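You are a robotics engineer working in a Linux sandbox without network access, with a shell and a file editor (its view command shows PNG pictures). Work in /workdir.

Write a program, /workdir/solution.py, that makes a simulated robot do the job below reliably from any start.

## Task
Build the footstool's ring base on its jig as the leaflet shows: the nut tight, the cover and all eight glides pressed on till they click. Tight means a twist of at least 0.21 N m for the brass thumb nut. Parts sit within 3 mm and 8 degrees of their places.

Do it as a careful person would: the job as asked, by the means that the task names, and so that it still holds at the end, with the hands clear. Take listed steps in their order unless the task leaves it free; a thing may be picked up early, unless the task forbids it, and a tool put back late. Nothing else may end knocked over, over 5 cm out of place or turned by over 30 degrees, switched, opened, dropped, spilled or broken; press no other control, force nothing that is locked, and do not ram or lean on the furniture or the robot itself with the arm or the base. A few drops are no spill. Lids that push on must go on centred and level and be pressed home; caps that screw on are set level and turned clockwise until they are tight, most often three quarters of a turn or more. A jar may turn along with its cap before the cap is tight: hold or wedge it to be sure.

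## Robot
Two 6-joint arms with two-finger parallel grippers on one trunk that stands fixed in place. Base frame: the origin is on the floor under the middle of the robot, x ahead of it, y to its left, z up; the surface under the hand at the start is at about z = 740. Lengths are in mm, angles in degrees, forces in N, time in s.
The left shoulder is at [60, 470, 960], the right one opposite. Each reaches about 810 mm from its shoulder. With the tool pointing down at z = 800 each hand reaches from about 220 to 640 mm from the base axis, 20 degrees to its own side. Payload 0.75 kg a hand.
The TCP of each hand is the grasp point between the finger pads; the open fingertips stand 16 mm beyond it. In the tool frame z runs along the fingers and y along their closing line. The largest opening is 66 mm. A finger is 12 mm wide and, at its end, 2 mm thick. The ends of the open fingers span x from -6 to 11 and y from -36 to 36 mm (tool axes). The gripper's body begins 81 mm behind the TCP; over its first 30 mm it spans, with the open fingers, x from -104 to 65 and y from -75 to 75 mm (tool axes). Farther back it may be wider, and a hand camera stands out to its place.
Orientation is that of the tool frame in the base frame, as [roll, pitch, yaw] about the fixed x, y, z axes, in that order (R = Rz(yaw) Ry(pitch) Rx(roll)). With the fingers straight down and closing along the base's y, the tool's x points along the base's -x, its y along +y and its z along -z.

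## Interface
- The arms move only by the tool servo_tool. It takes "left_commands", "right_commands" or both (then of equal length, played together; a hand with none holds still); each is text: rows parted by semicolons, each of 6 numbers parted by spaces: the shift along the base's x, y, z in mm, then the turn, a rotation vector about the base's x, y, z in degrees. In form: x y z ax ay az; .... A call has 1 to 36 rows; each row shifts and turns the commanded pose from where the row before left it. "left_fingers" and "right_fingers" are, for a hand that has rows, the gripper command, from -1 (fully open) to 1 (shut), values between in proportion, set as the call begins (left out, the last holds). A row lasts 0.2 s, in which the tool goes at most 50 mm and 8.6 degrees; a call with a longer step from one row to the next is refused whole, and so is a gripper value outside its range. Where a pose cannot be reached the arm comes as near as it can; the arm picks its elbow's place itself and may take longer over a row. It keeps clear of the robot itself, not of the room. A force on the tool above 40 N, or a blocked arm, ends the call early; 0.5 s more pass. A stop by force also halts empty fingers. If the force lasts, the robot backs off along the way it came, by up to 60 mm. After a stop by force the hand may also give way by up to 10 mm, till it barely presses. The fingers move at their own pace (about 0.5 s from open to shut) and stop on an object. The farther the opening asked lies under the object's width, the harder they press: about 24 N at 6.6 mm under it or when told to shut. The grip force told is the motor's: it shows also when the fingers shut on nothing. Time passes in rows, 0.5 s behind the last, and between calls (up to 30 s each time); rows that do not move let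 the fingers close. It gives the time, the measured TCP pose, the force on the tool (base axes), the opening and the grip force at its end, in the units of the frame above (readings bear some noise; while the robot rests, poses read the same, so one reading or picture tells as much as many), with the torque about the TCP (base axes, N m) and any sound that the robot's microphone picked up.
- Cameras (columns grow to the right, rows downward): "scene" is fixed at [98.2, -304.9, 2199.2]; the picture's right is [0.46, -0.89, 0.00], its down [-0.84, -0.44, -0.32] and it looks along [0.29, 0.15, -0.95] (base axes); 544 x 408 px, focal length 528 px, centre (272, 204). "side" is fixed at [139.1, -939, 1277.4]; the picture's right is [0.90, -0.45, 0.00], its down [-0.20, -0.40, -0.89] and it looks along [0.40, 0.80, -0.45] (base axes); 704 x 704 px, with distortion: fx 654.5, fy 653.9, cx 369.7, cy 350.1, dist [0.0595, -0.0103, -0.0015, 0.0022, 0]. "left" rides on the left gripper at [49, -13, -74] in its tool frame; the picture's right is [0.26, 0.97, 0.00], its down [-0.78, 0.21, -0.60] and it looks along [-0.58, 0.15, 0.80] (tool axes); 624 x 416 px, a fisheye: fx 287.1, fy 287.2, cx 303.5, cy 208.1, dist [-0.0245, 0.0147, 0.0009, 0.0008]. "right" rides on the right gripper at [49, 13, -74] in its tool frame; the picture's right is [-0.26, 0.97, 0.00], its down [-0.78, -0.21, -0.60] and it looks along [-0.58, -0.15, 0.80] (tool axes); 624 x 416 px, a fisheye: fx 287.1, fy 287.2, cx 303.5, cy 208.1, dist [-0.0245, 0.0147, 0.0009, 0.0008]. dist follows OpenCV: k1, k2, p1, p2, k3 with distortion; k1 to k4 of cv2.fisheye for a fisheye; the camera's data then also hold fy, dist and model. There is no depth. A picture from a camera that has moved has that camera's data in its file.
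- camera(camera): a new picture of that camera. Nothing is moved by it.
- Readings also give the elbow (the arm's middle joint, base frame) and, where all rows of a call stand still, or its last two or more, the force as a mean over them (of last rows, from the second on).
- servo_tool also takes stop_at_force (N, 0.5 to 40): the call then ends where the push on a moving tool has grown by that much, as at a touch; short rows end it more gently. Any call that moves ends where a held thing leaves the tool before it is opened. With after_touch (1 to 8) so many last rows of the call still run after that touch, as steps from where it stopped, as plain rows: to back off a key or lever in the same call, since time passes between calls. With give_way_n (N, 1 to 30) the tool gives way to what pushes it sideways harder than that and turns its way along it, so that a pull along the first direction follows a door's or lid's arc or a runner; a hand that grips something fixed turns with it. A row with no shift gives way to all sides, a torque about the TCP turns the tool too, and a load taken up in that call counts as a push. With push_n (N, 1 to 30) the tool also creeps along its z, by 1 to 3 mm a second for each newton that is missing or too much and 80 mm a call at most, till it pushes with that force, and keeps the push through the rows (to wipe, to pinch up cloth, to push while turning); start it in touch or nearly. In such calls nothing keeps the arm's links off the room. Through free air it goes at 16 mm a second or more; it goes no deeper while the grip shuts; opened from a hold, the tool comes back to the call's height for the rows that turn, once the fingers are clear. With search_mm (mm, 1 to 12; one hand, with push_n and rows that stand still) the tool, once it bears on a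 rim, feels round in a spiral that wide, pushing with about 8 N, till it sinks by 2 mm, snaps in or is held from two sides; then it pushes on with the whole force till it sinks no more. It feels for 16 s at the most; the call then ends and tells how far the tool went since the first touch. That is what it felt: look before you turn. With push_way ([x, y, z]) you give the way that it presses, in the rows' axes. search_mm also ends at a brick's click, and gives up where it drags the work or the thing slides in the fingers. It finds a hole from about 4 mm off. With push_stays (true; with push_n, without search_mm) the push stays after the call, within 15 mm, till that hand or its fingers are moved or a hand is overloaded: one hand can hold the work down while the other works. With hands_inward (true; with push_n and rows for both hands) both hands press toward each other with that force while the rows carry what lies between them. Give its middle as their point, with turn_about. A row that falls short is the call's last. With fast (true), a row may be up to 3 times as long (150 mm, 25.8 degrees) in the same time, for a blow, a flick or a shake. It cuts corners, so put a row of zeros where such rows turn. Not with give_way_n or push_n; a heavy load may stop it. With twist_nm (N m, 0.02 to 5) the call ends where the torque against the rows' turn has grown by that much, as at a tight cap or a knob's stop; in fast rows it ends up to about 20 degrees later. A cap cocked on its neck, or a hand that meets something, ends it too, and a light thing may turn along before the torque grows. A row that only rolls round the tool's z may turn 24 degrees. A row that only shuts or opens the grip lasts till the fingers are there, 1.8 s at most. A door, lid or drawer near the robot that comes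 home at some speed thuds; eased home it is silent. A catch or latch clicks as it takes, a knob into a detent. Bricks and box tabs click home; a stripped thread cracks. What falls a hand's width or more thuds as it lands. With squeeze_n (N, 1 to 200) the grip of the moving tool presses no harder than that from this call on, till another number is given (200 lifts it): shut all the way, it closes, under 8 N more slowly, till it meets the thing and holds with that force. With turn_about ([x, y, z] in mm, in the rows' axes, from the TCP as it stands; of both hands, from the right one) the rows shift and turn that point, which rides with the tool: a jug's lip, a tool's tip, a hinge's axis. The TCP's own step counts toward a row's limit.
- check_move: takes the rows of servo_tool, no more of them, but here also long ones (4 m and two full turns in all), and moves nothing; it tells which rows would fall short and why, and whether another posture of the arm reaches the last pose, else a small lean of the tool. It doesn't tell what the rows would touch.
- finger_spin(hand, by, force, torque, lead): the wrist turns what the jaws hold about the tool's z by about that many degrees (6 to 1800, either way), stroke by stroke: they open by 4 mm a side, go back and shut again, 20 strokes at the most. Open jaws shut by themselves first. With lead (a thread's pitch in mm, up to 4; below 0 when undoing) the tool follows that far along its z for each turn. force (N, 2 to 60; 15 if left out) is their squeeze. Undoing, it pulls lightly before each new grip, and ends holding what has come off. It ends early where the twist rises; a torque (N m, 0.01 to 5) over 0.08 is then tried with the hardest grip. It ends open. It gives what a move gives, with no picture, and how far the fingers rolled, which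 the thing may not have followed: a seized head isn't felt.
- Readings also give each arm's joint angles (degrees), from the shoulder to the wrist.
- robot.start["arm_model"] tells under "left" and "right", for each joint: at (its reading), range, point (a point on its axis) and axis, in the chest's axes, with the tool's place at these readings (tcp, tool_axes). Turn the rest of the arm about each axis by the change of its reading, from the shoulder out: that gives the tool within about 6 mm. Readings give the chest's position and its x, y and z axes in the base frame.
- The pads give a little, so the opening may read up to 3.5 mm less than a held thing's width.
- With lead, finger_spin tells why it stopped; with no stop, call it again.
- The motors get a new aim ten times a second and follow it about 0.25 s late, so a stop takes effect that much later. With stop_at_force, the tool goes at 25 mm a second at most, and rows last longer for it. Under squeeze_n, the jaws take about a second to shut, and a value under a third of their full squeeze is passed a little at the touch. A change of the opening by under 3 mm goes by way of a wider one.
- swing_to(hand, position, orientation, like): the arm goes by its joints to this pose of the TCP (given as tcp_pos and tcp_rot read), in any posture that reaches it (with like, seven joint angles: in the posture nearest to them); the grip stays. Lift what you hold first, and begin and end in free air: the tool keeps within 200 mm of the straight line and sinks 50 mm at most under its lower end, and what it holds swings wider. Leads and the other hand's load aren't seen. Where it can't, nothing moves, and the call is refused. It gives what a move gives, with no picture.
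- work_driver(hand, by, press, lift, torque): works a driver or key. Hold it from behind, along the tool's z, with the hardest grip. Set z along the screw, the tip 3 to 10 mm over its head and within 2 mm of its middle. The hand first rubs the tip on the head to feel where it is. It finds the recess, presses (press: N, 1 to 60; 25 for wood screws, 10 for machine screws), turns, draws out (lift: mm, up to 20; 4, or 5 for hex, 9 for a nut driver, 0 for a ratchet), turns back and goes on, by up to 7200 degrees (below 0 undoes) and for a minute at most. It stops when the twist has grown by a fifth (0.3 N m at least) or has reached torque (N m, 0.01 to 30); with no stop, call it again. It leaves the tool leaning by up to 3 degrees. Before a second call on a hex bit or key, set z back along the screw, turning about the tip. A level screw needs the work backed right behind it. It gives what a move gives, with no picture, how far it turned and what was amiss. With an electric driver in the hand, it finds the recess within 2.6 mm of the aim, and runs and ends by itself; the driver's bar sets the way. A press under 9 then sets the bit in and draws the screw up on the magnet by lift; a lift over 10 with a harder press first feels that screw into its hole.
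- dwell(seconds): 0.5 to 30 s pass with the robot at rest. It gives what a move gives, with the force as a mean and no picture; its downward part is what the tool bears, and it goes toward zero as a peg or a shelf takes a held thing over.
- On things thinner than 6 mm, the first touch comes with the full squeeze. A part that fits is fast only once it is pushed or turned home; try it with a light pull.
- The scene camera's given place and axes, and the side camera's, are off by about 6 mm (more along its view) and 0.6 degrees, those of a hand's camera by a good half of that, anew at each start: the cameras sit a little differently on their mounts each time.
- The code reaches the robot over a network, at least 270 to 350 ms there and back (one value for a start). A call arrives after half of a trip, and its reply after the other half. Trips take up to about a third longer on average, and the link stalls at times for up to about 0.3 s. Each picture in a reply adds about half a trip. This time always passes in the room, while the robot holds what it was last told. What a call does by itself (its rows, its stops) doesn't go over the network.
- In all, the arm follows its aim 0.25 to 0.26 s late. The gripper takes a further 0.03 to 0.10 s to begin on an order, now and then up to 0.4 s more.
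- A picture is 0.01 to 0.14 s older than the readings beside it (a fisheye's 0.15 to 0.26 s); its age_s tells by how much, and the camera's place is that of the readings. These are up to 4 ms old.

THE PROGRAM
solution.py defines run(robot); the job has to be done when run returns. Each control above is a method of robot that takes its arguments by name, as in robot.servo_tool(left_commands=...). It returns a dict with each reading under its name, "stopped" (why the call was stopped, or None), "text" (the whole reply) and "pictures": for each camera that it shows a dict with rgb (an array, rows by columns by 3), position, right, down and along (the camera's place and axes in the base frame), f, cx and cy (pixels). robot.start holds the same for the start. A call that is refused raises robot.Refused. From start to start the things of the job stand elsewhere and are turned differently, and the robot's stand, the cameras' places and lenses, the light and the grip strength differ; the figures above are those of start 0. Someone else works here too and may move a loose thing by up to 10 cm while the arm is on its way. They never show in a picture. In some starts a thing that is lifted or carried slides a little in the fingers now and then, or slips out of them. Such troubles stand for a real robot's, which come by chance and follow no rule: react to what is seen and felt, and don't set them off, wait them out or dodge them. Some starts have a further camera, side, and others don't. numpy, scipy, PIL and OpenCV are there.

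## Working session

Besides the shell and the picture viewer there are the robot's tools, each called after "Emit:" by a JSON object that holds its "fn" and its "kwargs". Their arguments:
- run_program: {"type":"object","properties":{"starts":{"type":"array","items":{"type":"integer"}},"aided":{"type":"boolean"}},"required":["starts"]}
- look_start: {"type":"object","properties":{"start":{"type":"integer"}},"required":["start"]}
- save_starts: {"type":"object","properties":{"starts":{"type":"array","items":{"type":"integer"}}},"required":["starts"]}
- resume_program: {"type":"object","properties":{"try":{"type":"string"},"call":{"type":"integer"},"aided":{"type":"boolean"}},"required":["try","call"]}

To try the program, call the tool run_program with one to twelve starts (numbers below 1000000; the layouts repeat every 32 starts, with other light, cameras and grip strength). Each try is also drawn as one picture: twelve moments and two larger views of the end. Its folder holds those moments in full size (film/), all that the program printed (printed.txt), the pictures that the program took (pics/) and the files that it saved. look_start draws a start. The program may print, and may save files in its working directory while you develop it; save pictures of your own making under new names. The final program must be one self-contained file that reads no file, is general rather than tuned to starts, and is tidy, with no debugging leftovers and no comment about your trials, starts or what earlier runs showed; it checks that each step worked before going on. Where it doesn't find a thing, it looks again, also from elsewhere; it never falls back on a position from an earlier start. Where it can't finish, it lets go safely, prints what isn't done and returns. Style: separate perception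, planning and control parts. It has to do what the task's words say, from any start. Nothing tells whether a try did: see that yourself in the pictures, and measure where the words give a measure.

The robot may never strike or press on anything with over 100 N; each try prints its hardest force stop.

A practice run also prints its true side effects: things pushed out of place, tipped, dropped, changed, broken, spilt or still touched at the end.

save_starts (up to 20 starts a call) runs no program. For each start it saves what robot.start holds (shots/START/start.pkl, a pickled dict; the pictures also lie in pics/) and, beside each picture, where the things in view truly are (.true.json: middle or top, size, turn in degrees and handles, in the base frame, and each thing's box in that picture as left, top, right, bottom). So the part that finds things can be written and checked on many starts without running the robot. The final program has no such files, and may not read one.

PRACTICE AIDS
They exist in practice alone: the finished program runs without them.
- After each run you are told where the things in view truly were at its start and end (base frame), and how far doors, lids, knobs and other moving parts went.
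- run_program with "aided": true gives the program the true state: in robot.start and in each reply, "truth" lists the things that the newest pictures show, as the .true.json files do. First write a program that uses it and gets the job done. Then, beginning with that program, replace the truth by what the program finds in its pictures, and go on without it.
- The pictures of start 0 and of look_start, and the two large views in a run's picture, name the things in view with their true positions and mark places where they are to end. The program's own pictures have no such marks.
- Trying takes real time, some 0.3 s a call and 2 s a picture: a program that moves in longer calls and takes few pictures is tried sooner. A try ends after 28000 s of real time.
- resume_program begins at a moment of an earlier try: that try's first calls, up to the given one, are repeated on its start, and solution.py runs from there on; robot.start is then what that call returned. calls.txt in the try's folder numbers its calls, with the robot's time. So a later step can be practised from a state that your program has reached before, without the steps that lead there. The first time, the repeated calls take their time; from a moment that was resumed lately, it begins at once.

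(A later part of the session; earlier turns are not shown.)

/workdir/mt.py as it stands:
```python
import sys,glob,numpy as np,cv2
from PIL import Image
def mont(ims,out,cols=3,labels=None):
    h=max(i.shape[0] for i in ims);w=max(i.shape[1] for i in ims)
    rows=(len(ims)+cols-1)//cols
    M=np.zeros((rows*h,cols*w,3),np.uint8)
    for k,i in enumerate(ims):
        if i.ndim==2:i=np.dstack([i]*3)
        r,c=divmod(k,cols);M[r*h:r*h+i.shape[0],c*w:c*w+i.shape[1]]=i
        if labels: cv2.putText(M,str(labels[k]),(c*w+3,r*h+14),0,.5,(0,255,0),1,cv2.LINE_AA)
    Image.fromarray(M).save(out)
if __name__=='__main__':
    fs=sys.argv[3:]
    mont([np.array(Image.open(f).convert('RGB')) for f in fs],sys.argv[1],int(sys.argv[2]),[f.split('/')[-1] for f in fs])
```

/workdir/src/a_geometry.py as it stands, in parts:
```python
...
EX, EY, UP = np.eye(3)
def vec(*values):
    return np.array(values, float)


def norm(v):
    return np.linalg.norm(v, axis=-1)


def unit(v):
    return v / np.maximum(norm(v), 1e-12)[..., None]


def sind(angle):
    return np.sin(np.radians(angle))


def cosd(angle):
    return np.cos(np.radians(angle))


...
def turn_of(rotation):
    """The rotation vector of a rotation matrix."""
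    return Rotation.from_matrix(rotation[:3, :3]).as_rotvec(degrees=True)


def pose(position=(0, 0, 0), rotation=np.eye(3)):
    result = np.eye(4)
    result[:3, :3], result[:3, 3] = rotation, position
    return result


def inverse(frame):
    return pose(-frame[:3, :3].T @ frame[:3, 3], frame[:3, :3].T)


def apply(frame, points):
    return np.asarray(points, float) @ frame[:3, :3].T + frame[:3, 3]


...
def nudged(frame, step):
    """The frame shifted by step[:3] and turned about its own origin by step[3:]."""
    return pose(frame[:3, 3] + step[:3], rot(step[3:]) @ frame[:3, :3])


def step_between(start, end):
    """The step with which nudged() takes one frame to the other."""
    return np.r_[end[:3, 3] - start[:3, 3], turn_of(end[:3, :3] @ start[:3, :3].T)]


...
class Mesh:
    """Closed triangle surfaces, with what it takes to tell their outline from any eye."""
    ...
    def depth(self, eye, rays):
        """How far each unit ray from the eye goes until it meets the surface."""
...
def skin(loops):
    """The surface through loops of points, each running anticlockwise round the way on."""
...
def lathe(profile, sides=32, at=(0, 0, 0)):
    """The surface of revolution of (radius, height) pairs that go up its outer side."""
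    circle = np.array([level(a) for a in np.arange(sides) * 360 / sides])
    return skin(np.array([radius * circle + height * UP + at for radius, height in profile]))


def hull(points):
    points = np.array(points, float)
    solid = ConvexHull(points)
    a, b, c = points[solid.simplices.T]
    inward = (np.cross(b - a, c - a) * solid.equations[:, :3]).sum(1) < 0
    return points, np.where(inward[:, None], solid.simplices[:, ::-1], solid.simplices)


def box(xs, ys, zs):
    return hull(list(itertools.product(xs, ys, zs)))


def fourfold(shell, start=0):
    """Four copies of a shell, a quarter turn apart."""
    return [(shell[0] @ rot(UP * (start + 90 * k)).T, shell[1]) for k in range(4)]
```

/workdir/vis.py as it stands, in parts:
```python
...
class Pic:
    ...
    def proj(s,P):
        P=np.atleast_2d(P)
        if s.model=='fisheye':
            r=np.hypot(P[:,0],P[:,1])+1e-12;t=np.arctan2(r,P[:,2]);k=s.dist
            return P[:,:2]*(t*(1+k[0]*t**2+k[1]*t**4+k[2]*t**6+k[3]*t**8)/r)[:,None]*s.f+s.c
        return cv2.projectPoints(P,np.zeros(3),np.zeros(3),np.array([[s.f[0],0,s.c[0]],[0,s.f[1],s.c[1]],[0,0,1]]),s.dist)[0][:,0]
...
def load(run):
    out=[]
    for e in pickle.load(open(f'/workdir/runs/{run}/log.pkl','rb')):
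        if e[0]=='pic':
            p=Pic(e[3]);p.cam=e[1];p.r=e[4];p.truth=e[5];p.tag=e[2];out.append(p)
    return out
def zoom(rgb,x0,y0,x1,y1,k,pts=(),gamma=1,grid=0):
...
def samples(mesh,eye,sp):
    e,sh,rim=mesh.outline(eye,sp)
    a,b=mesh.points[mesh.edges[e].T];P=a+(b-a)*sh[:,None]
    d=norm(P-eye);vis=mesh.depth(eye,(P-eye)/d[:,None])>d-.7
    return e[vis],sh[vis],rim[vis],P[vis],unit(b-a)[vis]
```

View /workdir/v/a.png

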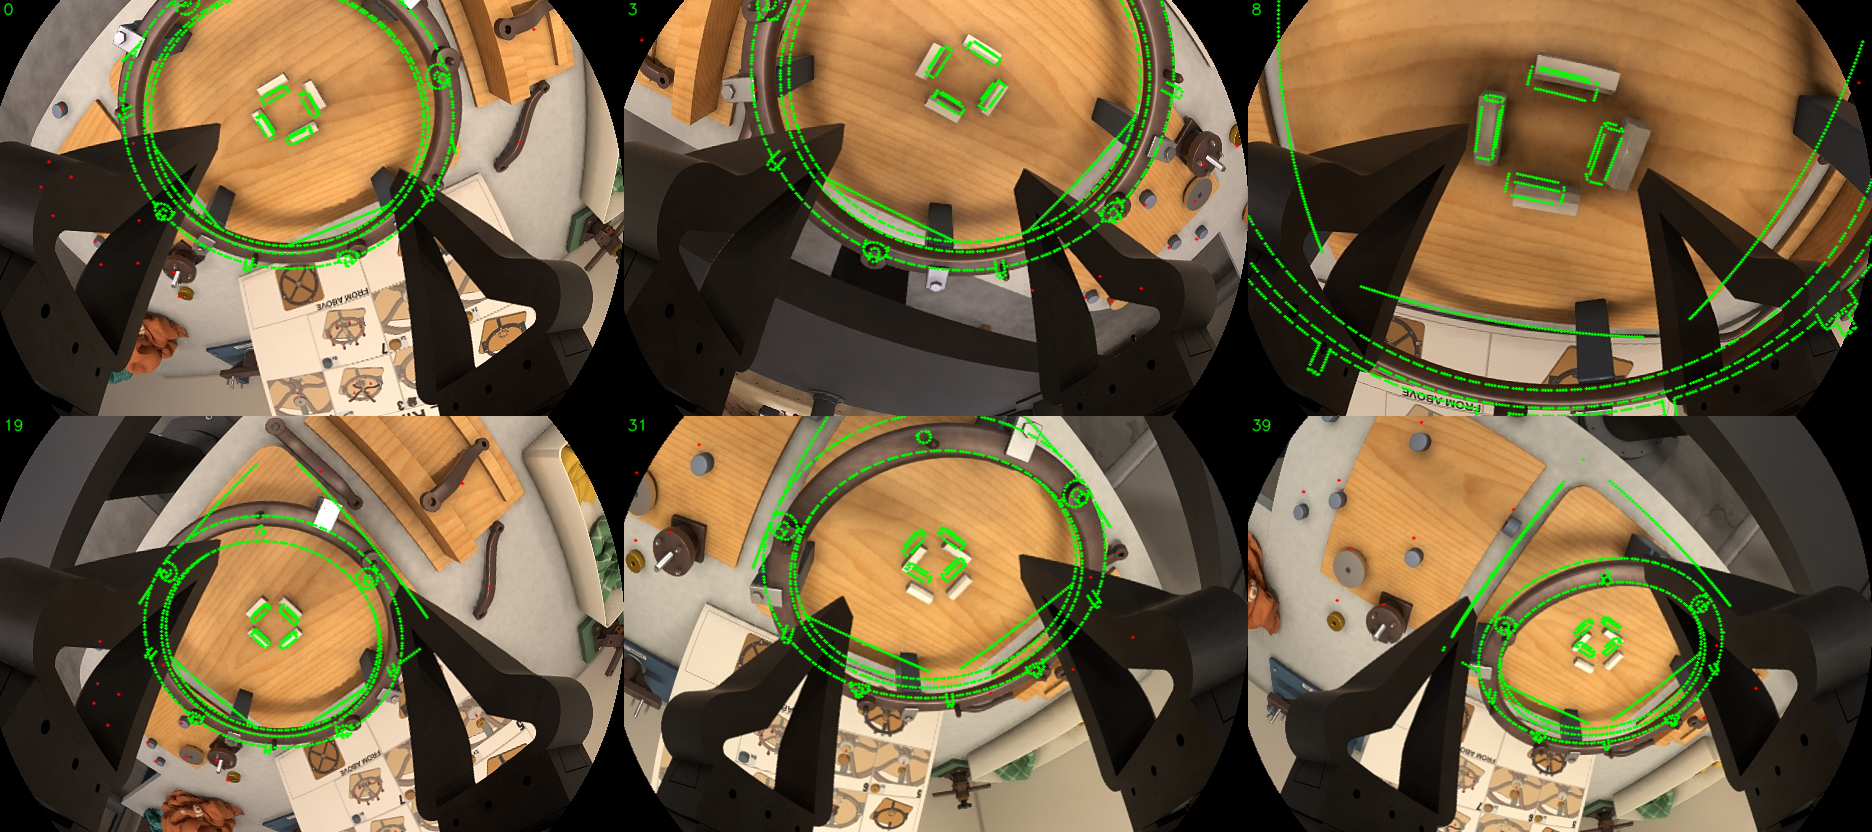

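```bash
cd /workdir; cat > t.py <<'E'
from vis import *
P=load('006_start5')
Z=[(13,270,80,370,180),(17,300,80,400,180),(17,430,60,530,160),(8,280,40,420,180),
   (21,130,80,230,180),(21,350,90,450,190),(26,390,20,490,120),(26,220,120,320,220),
   (24,120,70,220,170),(24,260,110,360,210),(43,270,95,420,270),(47,135,0,245,110)]
ims=[cv2.resize(zoom(P[i].rgb,a,b,c,d,4,gamma=.6),(400,400)) for i,a,b,c,d in Z]
mont(ims,'v/a.png',4,[z[0] for z in Z])
m=np.median([p.rgb for p in P[:28]],0).astype(np.uint8)
mont([zoom(m,0,100,624,416,3,gamma=.45,grid=40)],'v/b.png',1)
E
python3 t.py
```

```text
(no output)
```

View /workdir/v/a.png

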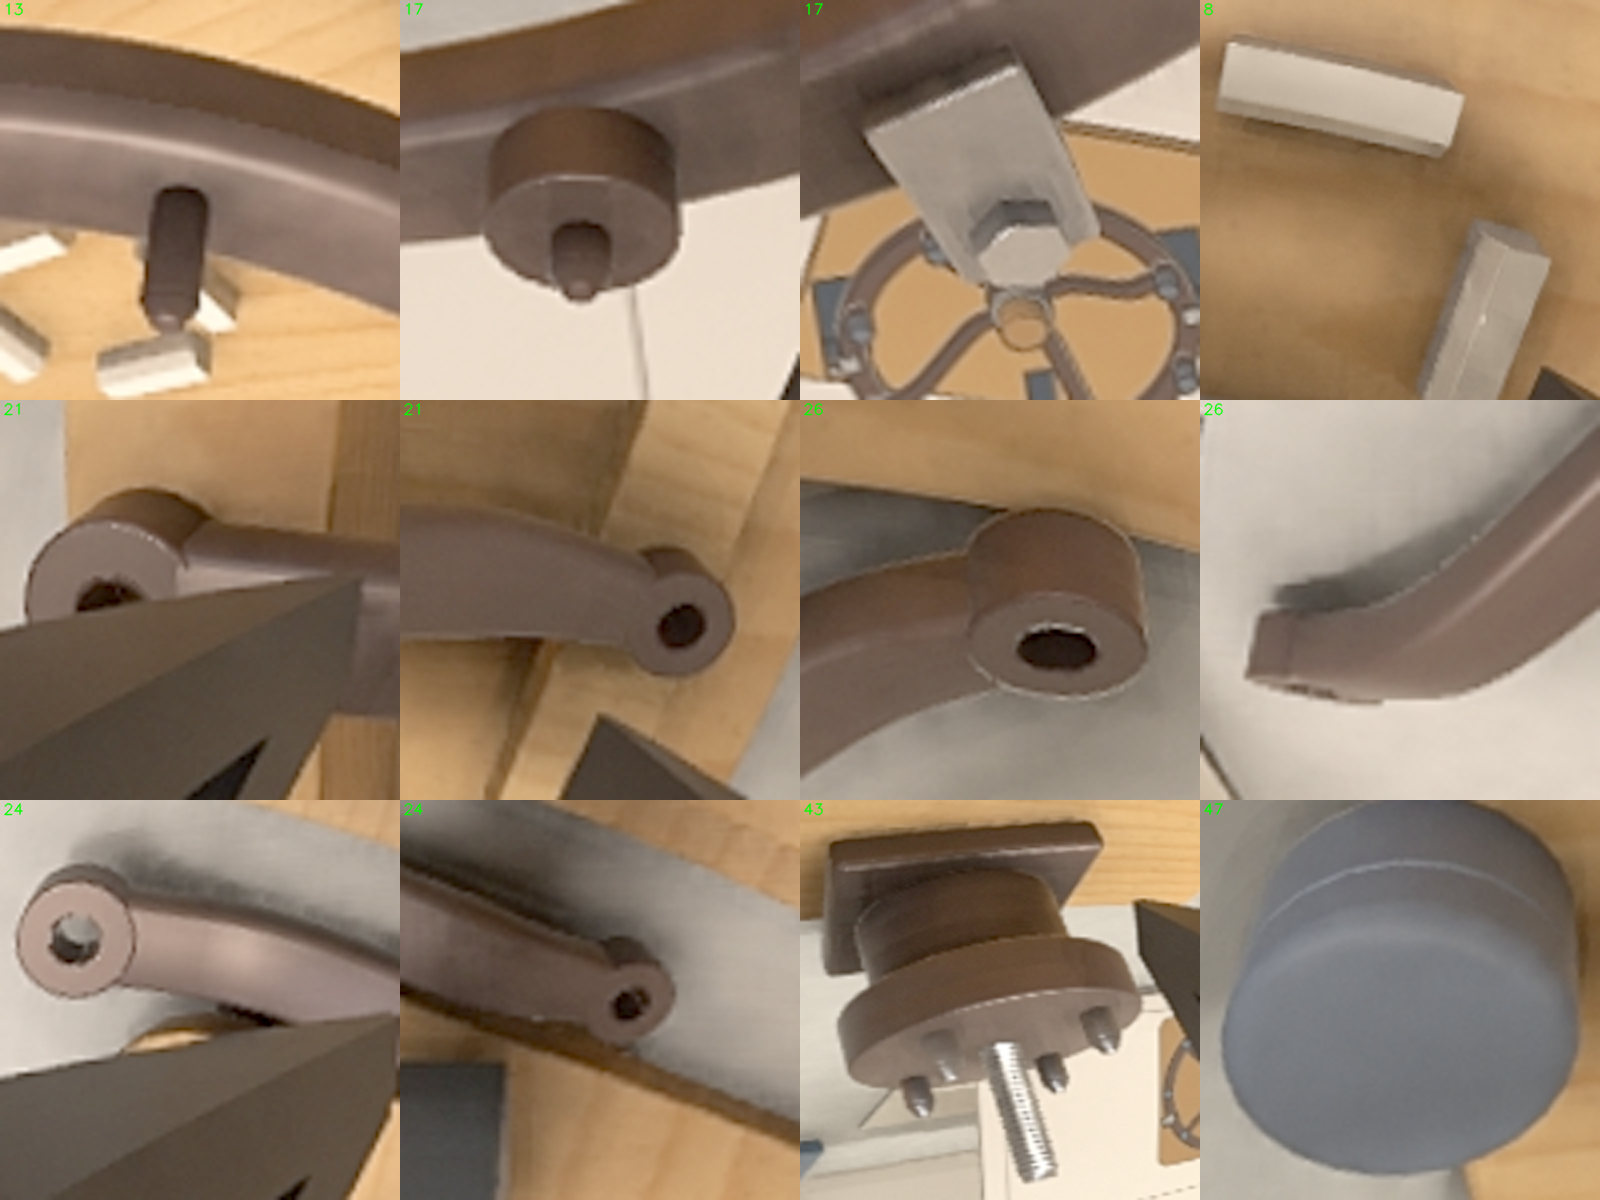

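View /workdir/v/b.png

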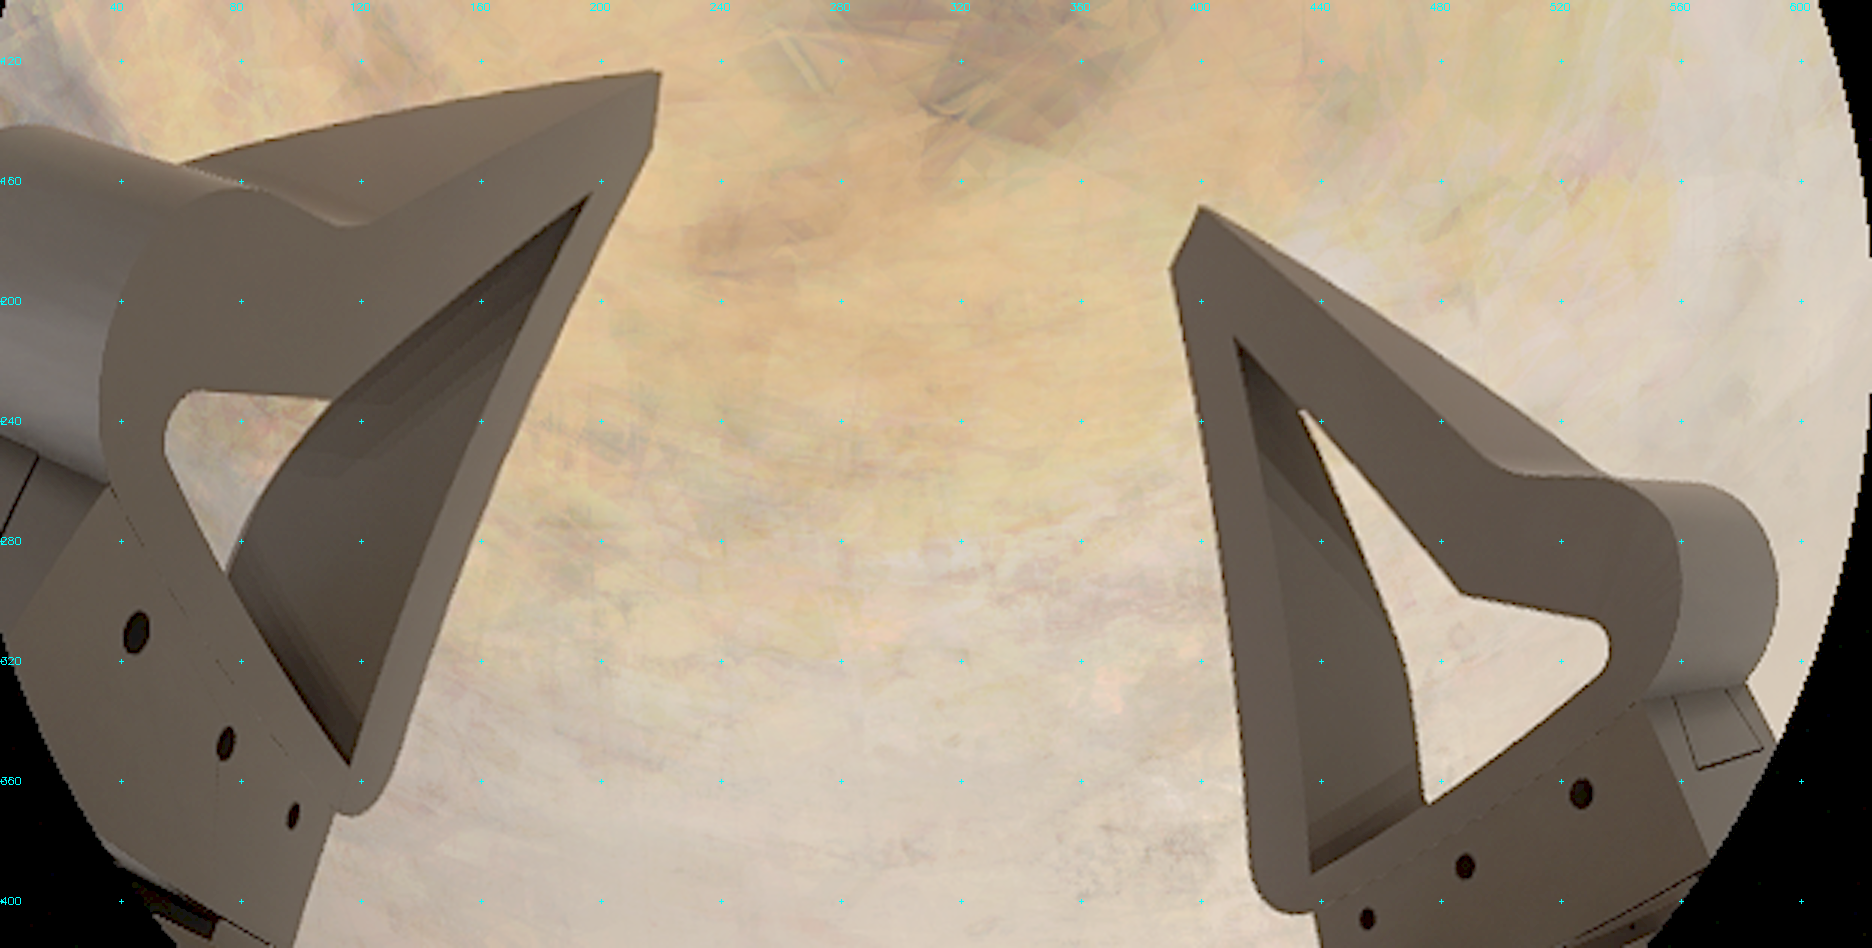

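```bash
cd /workdir; cat > ba.py <<'E'
from vis import *
from scipy.interpolate import CubicSpline
def chan(p,kind):
    if not hasattr(p,'ch'):p.ch={}
    if kind not in p.ch:
        L=np.log(p.img+20)
        p.ch[kind]={'dark':L[...,0]*.7+L[...,1]*.3,'blue':L[...,0]-L[...,2],'wood':L[...,2]-L[...,0],'any':L.mean(2)}[kind].copy()
    return p.ch[kind]
def measure(p,uv,n,rim,kind,R):
    t=np.arange(-R-1,R+1.01,.5);X=(uv[:,None]+t[None,:,None]*n[:,None]).astype(np.float32)
    pr=cv2.remap(chan(p,kind),X[...,0],X[...,1],cv2.INTER_CUBIC);g=pr[:,2:]-pr[:,:-2]
    c=cv2.remap(p.img,X[...,0],X[...,1],cv2.INTER_CUBIC);gc=norm(c[:,2:]-c[:,:-2])/(norm(c.mean(1))[:,None]+30)
    if R>3.5: g=np.where(rim[:,None],g if kind!='any' else gc,0)
    else: g=np.where(rim[:,None]&(g<0)&(kind!='any'),0,gc)
    t=t[1:-1];ok=cv2.remap(p.free,X[:,1:-1,0],X[:,1:-1,1],cv2.INTER_NEAREST)>0
    g=g*ok
    pk=np.zeros_like(g,bool);pk[:,1:-1]=(g[:,1:-1]>g[:,:-2])&(g[:,1:-1]>=g[:,2:])&ok[:,:-2]&ok[:,2:]
    sc=np.sqrt(np.maximum(g,0))*pk*np.exp(-.5*(t/R)**2);k=np.clip(sc.argmax(1),1,len(t)-2);i=np.arange(len(g))
    a,b,c=g[i,k-1],g[i,k],g[i,k+1]
    off=t[k]+.25*np.clip((a-c)/np.minimum(a-2*b+c,-1e-9),-1,1)
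    w=np.clip(b/.06,0,1)*(b>.02)*(sc.max(1)>0)*ok[:,len(t)//2]
    return off,w
class Obj:
    def __init__(s,name,fn,par,T,kind,free=(),dof=(),only=None,sp=.012):
        s.name=name;s.fn=fn;s.par=par;s.T=T;s.kind=kind;s.free=list(free);s.dof=list(dof);s.only=only;s.sp=sp;s.mesh=fn(**par)
def obs(p,o,R,objs=()):
    if o.only is not None and p.i not in o.only:return None
    M=inverse(p.T)@o.T;eye=inverse(M)[:3,3]
    e,sh,rim,X,D=samples(o.mesh,eye,o.sp)
    C=apply(M,X);uv=p.proj(C);k=(uv[:,0]>3)&(uv[:,0]<p.rgb.shape[1]-4)&(uv[:,1]>3)&(uv[:,1]<p.rgb.shape[0]-4)&(C[:,2]>5)
    k[k]=p.free[uv[k,1].astype(int),uv[k,0].astype(int)]>0
    for q in objs:
        if q is not o and k.any() and getattr(q,'occ',0):
            N=inverse(q.T)@o.T;ey=apply(N,eye);Y=apply(N,X[k])-ey
            k[k]=q.mesh.depth(ey,unit(Y))>norm(Y)-1.5
    if k.sum()<5:return None
    e,sh,rim,X,D,C,uv=[a[k] for a in(e,sh,rim,X,D,C,uv)]
    out=o.mesh.normals[o.mesh.edge_faces[e]].sum(1);N=unit(np.cross(D,X-eye));N*=np.sign((N*out).sum(1)+1e-9)[:,None]
    tg=unit(p.proj(apply(M,X+.1*D))-uv);n=np.c_[tg[:,1],-tg[:,0]];n*=np.sign(((p.proj(apply(M,X+.1*N))-uv)*n).sum(1))[:,None]
    if o.kind!='wood' and getattr(o,'foot',None) is not None: rim=rim|(X[:,2]<o.foot+.01)
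    off,w=measure(p,uv,n,rim,o.kind,R)
    G=np.stack([((p.proj(C+.01*a)-uv)*n).sum(1)/.01 for a in np.eye(3)],1)@p.T[:3,:3].T
    return dict(e=e,sh=sh,rim=rim,W=apply(o.T,X),uv=uv,n=n,off=off,w=w,G=G)
def solve(P,objs,Rs,shape=True,prior=(6,3),verbose=True,camfree=True):
    names=[]
    if shape:
        for o in objs:
            names+=[(id(o.par),f) for f in o.free if (id(o.par),f) not in names]+[(id(o),d) for d in o.dof]
    names+=[('bias','left'),('bias','right')]
    ns=len(names);N=ns+6*len(P)
    for R in Rs:
        H=np.eye(N)*.3;g=np.zeros(N);H[ns-2,ns-2]=H[ns-1,ns-1]=5 if R<3.5 else 1e6
        dP={}
        if shape:
            for o in objs:
                for f in o.free: dP[id(o),f]=(o.fn(**{**o.par,f:o.par[f]+.01}).points-o.mesh.points)/.01
        tot={}
        for j,p in enumerate(P):
            ci=list(range(ns+6*j,ns+6*j+6));W=1/np.repeat(prior,3)**2 if camfree else np.full(6,1e9)
            H[ci,ci]+=W
            if camfree:g[ci]+=W*step_between(p.T,getattr(p,'prior',p.read))
            p.n=0;p.ss=0
            for o in objs:
                m=obs(p,o,R,objs)
                if m is None:continue
                G=m['G'];cols=[G,np.radians(np.cross(m['W']-p.T[:3,3],G))];ix=list(ci)
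                if shape:
                    Jo=np.c_[G,np.radians(np.cross(m['W']-o.T[:3,3],G))]
                    for d in o.dof:cols.append(Jo[:,d:d+1]);ix.append(names.index((id(o),d)))
                    for f in o.free:
                        a,b=dP[id(o),f][o.mesh.edges[m['e']].T];v=(a+(b-a)*m['sh'][:,None])@o.T[:3,:3].T
                        cols.append((v*G).sum(1)[:,None]);ix.append(names.index((id(o.par),f)))
                off=m['off']
                if o.kind=='dark' and p.cam in BIAS:
                    cols.append(m['rim'][:,None]*1.);ix.append(names.index(('bias',p.cam)));off=off-m['rim']*BIAS[p.cam]
                J=np.hstack(cols);s=max(R/5,.4);w=m['w']/(1+(off/s)**2)/s**2*.3
                H[np.ix_(ix,ix)]+=J.T@(J*w[:,None]);g[ix]+=J.T@(w*off)
                k=m['w']>.5;tot.setdefault(o.name,[]).append(np.abs(off[k]));p.n+=(np.abs(off[k])<.7).sum();p.ss+=len(off)
        x=np.linalg.solve(H,g)
        for j,p in enumerate(P):p.T=nudged(p.T,x[ns+6*j:ns+6*j+6]);p.H=H[ns+6*j:ns+6*j+6,ns+6*j:ns+6*j+6]
        BIAS['left']+=x[ns-2];BIAS['right']+=x[ns-1]
        if shape:
            done=set()
            for o in objs:
                for f in o.free:
                    if (id(o.par),f) not in done:o.par[f]+=x[names.index((id(o.par),f))];done.add((id(o.par),f))
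                st=np.zeros(6)
                for d in o.dof:st[d]=x[names.index((id(o),d))]
                o.T=nudged(o.T,st)
            for o in objs:o.mesh=o.fn(**o.par)
    if verbose:
        print({k:round(float(np.median(np.concatenate(v))),2) for k,v in tot.items() if len(np.concatenate(v))},{k:round(v,2) for k,v in BIAS.items()})
        if shape:
            for o in objs:
                if o.free or o.dof:print(o.name,np.round(o.T[:3,3],1),np.round(turn_of(o.T),1),', '.join(f'{k}={v:.2f}' for k,v in o.par.items() if k in o.free))
BIAS={'left':0.,'right':0.}
def draw(p,objs,box=(0,0,624,416),k=1,gamma=1):
    pts=[]
    for o in objs:
        m=obs(p,o,2,objs)
        if m: good=(np.abs(m['off'])<.8)&(m['w']>0);pts+=[(m['uv'][good],(0,255,0)),(m['uv'][~good],(255,0,255))]
    return zoom(p.rgb,*box,k,pts,gamma)
def masks(P):
    for i,p in enumerate(P):p.i=i;p.free=np.ones(p.rgb.shape[:2],np.uint8)
    for c in('left','right'):
        Q=[p for p in P if p.cam==c]
        if not Q:continue
        m=np.percentile([p.rgb[...,0] for p in Q],65,axis=0)>85
        m=cv2.erode(cv2.morphologyEx(m.astype(np.uint8),cv2.MORPH_CLOSE,np.ones((5,5))),np.ones((7,7)))
        for p in Q:p.free=m
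def ring(ro,ri,z0,z1,c,rp,pr,ph,pt,br,bh,top=853):
    a=np.radians([0,30,60,90]);prof=[]
    for k,(r,z) in enumerate(((ro-c,z0+c),(ro-c,z1-c),(ri+c,z1-c),(ri+c,z0+c))):
        prof+=[(r+c*np.cos(t+(k-1)*np.pi/2),z+c*np.sin(t+(k-1)*np.pi/2)) for t in a]
    return Mesh(lathe(prof+prof[:1],96),*fourfold(lathe([(0,z1),(pr,z1),(pr,ph),(pt,top),(0,top)],16,(rp,0,0)),45),
       *fourfold(lathe([(0,z1),(br,z1),(br,bh),(pr,bh),(pr,ph),(pt,top),(0,top)],24,(rp,0,0))))
def nest(a,b,l,z0,z1,zc,ac):
    return Mesh(*fourfold(hull([(x,y,z) for y in(-l,l) for x,z in((a,z0),(b,z0),(b,z1),(ac,z1),(a,zc))])))
def plate(h,z1,r):
    return Mesh(hull([(sx*(h-r+r*cosd(a)),sy*(h-r+r*sind(a)),z) for sx in(-1,1) for sy in(-1,1) for a in range(0,91,15) for z in(740,z1)]))
def posts(a,b,w,z0,z1,ang): return Mesh(*fourfold(box((a,b),(-w,w),(z0,z1)),ang))
def clips(a,b,w,z0,z1,ang): return Mesh(*fourfold(box((a,b),(-w,w),(z0,z1)),ang))
def tray(x0,x1,y0,y1,z1): return Mesh(box((x0,x1),(y0,y1),(740,z1)))
def puck(r,h,c,r0=None):
    return Mesh(lathe([(0,0),(r if r0 is None else r0,0)]+[(r-c+c*cosd(a),h-c+c*sind(a)) for a in(0,30,60,90)]+[(0,h)],48))
def washer(r,h,ri,c=.01): return Mesh(lathe([(ri,0),(r-c,0),(r,c),(r,h-c),(r-c,h),(ri,h),(ri,0)],48))
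def hub(b,bh,nr,f0,f1,fr,pd,pr,ph,pt,ptop,sr,top):
    return Mesh(box((-b,b),(-b,b),(0,bh)),lathe([(nr,bh),(nr,f0),(fr,f0),(fr,f1),(0,f1)],48),*fourfold(lathe([(pr,f1),(pr,ph),(pt,ptop),(0,ptop)],12,(pd,0,0)),45))
def stud(f1,sr,top,**k): return Mesh(lathe([(0,f1),(sr,f1),(sr,top),(0,top)],16))
def leg(L,r0,h0,i0,r1,z1,h1,i1,c,**k):
    u=np.linspace(0,1,7);s=np.linspace(0,1,25);x=np.linspace(6,L-6,25)
    sp=CubicSpline(u,[k[f'z_{i}'] for i in range(7)]);z=sp(s);T=unit(np.c_[np.full(25,L-12.),0*s,sp(s,1)]);Nn=np.cross(T,EY)
    u4=np.linspace(0,1,5);w=CubicSpline(u4,[k[f'w{i}'] for i in range(5)])(s);t=CubicSpline(u4,[k[f't{i}'] for i in range(5)])(s)
    loops=[]
    for j in range(25):
        lp=[]
        for q,(sy,sz) in enumerate(((1,1),(-1,1),(-1,-1),(1,-1))):
            for a in(0,30,60,90): lp.append(vec(x[j],0,z[j])+EY*(sy*(w[j]-c)+c*cosd(a+90*q))+Nn[j]*(sz*(t[j]-c)+c*sind(a+90*q)))
        loops.append(lp)
    return Mesh(skin(np.array(loops)),lathe([(i0,0),(r0,0),(r0,h0),(i0,h0),(i0,0)],32),lathe([(i1,z1),(r1,z1),(r1,h1),(i1,h1),(i1,z1)],32,(L,0,0)))
E
cat > t.py <<'E'
from ba import *
P=load('006_start5');masks(P)
J=pose((464,74,0))
objs=[Obj('ring',ring,dict(ro=152,ri=128,z0=822,z1=834,c=2.5,rp=140,pr=3.5,ph=850,pt=1.5,br=10,bh=844),J,'dark',sp=.015),
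 Obj('nest',nest,dict(a=25,b=35,l=15,z0=752,z1=760,zc=756,ac=29),J,'blue',sp=.008),
 Obj('plate',plate,dict(h=165,z1=752,r=22),J,'wood',sp=.02)]
objs[0].occ=1
for t in P[40].truth:
    if t['name']=='ring glide' and t['tilt']==0:objs.append(Obj('glide',puck,dict(r=11,h=14,c=2),pose(np.array(t['centre'])-[0,0,7]),'blue',sp=.008))
Q=P[:20]+P[23:25]+P[31:41]
for p in P[31:53]: p.T=p.prior=nudged(p.T,np.r_[0,0,0,p.T[:3,0]*3.5])
solve(Q,objs,[20,20,14,14,10,10,6,6,4],shape=False)
objs[0].free='ro ri z0 z1 c rp br bh'.split();objs[1].free='a b l z0 z1'.split();objs[2].free=['z1','r']
solve(Q,objs,[8,6,6,4,4,4,3,3,3])
print([(p.i,round(p.n/p.ss,2)) for p in Q])
pickle.dump((objs,[p.T for p in P]),open('v/ba.pkl','wb'))
idx=[0,3,8,19,31,40]
mont([draw(P[i],objs) for i in idx],'v/a.png',3,idx)
E
time python3 t.py | sed 's/np.float64//g'
```

```text
{'ring': 2.08, 'nest': 1.91, 'plate': 2.09, 'glide': 2.19} {'left': (-0.0), 'right': (0.0)}
{'ring': 1.56, 'nest': 1.42, 'plate': 1.47, 'glide': 1.61} {'left': (-0.03), 'right': (-0.05)}
ring [464.  74.   0.] [0. 0. 0.] ro=151.55, ri=127.39, z0=822.07, z1=833.84, c=2.75, rp=139.35, br=10.14, bh=843.74
nest [464.  74.   0.] [0. 0. 0.] a=22.74, b=31.63, l=15.31, z0=753.26, z1=764.18
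plate [464.  74.   0.] [0. 0. 0.] z1=753.99, r=25.41
[(0, (0.1)), (1, (0.07)), (2, (0.1)), (3, (0.06)), (4, (0.06)), (5, (0.07)), (6, (0.08)), (7, (0.06)), (8, (0.03)), (9, (0.08)), (10, (0.09)), (11, (0.07)), (12, (0.07)), (13, (0.06)), (14, (0.06)), (15, (0.06)), (16, (0.1)), (17, (0.05)), (18, (0.09)), (19, (0.11)), (23, (0.11)), (24, (0.11)), (31, (0.06)), (32, (0.07)), (33, (0.06)), (34, (0.09)), (35, (0.04)), (36, (0.06)), (37, (0.06)), (38, (0.09)), (39, (0.09)), (40, (0.03))]
real	0m14.425s
user	0m13.916s
sys	0m0.399s
```

View /workdir/v/a.png

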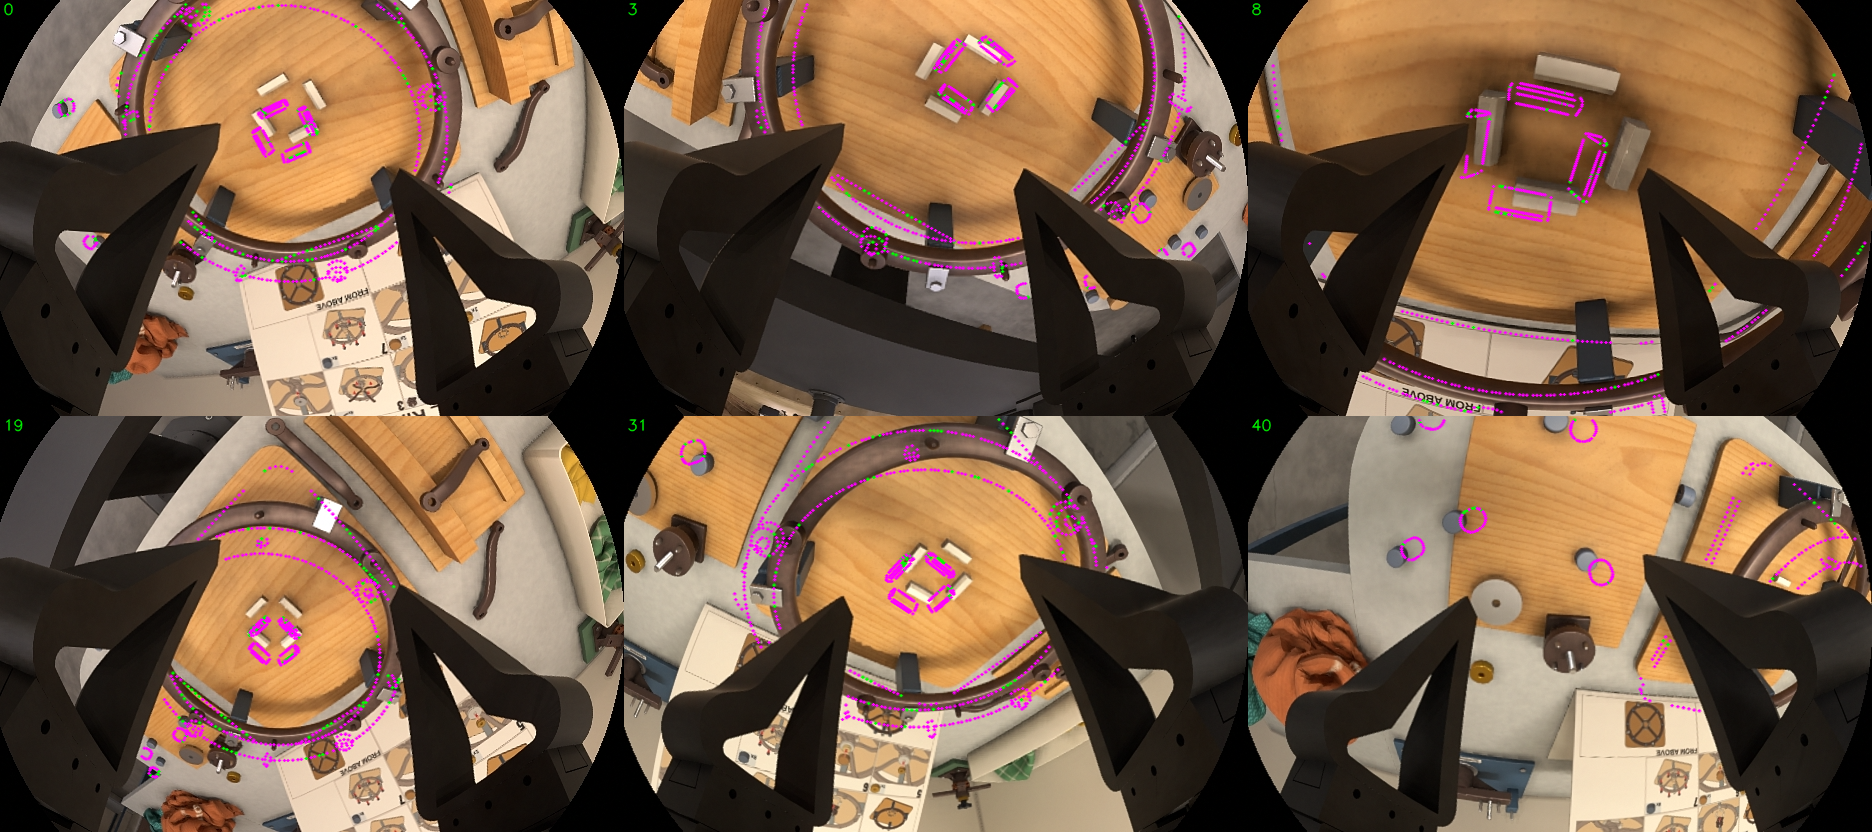

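```bash
cd /workdir; sed -i "s/cols=\[G,np.radians(np.cross(m\['W'\]-p.T\[:3,3\],G))\]/cols=[-G,-np.radians(np.cross(m['W']-p.T[:3,3],G))]/" ba.py; time python3 t.py | sed 's/np.float64//g'
```

```text
{'ring': 0.88, 'nest': 1.37, 'plate': 0.89, 'glide': 1.04} {'left': (0.0), 'right': (0.0)}
{'ring': 0.25, 'nest': 0.4, 'plate': 0.29, 'glide': 0.2} {'left': (-0.12), 'right': (-0.19)}
ring [464.  74.   0.] [0. 0. 0.] ro=157.43, ri=133.73, z0=819.02, z1=834.70, c=3.73, rp=145.57, br=10.93, bh=844.60
nest [464.  74.   0.] [0. 0. 0.] a=25.74, b=36.05, l=15.93, z0=761.09, z1=764.81
plate [464.  74.   0.] [0. 0. 0.] z1=754.05, r=24.48
[(0, (0.81)), (1, (0.82)), (2, (0.83)), (3, (0.84)), (4, (0.83)), (5, (0.77)), (6, (0.5)), (7, (0.77)), (8, (0.67)), (9, (0.87)), (10, (0.75)), (11, (0.75)), (12, (0.33)), (13, (0.44)), (14, (0.72)), (15, (0.36)), (16, (0.61)), (17, (0.77)), (18, (0.87)), (19, (0.8)), (23, (0.49)), (24, (0.72)), (31, (0.71)), (32, (0.64)), (33, (0.78)), (34, (0.69)), (35, (0.79)), (36, (0.14)), (37, (0.74)), (38, (0.73)), (39, (0.76)), (40, (0.77))]
real	0m13.924s
user	0m13.504s
sys	0m0.383s
```

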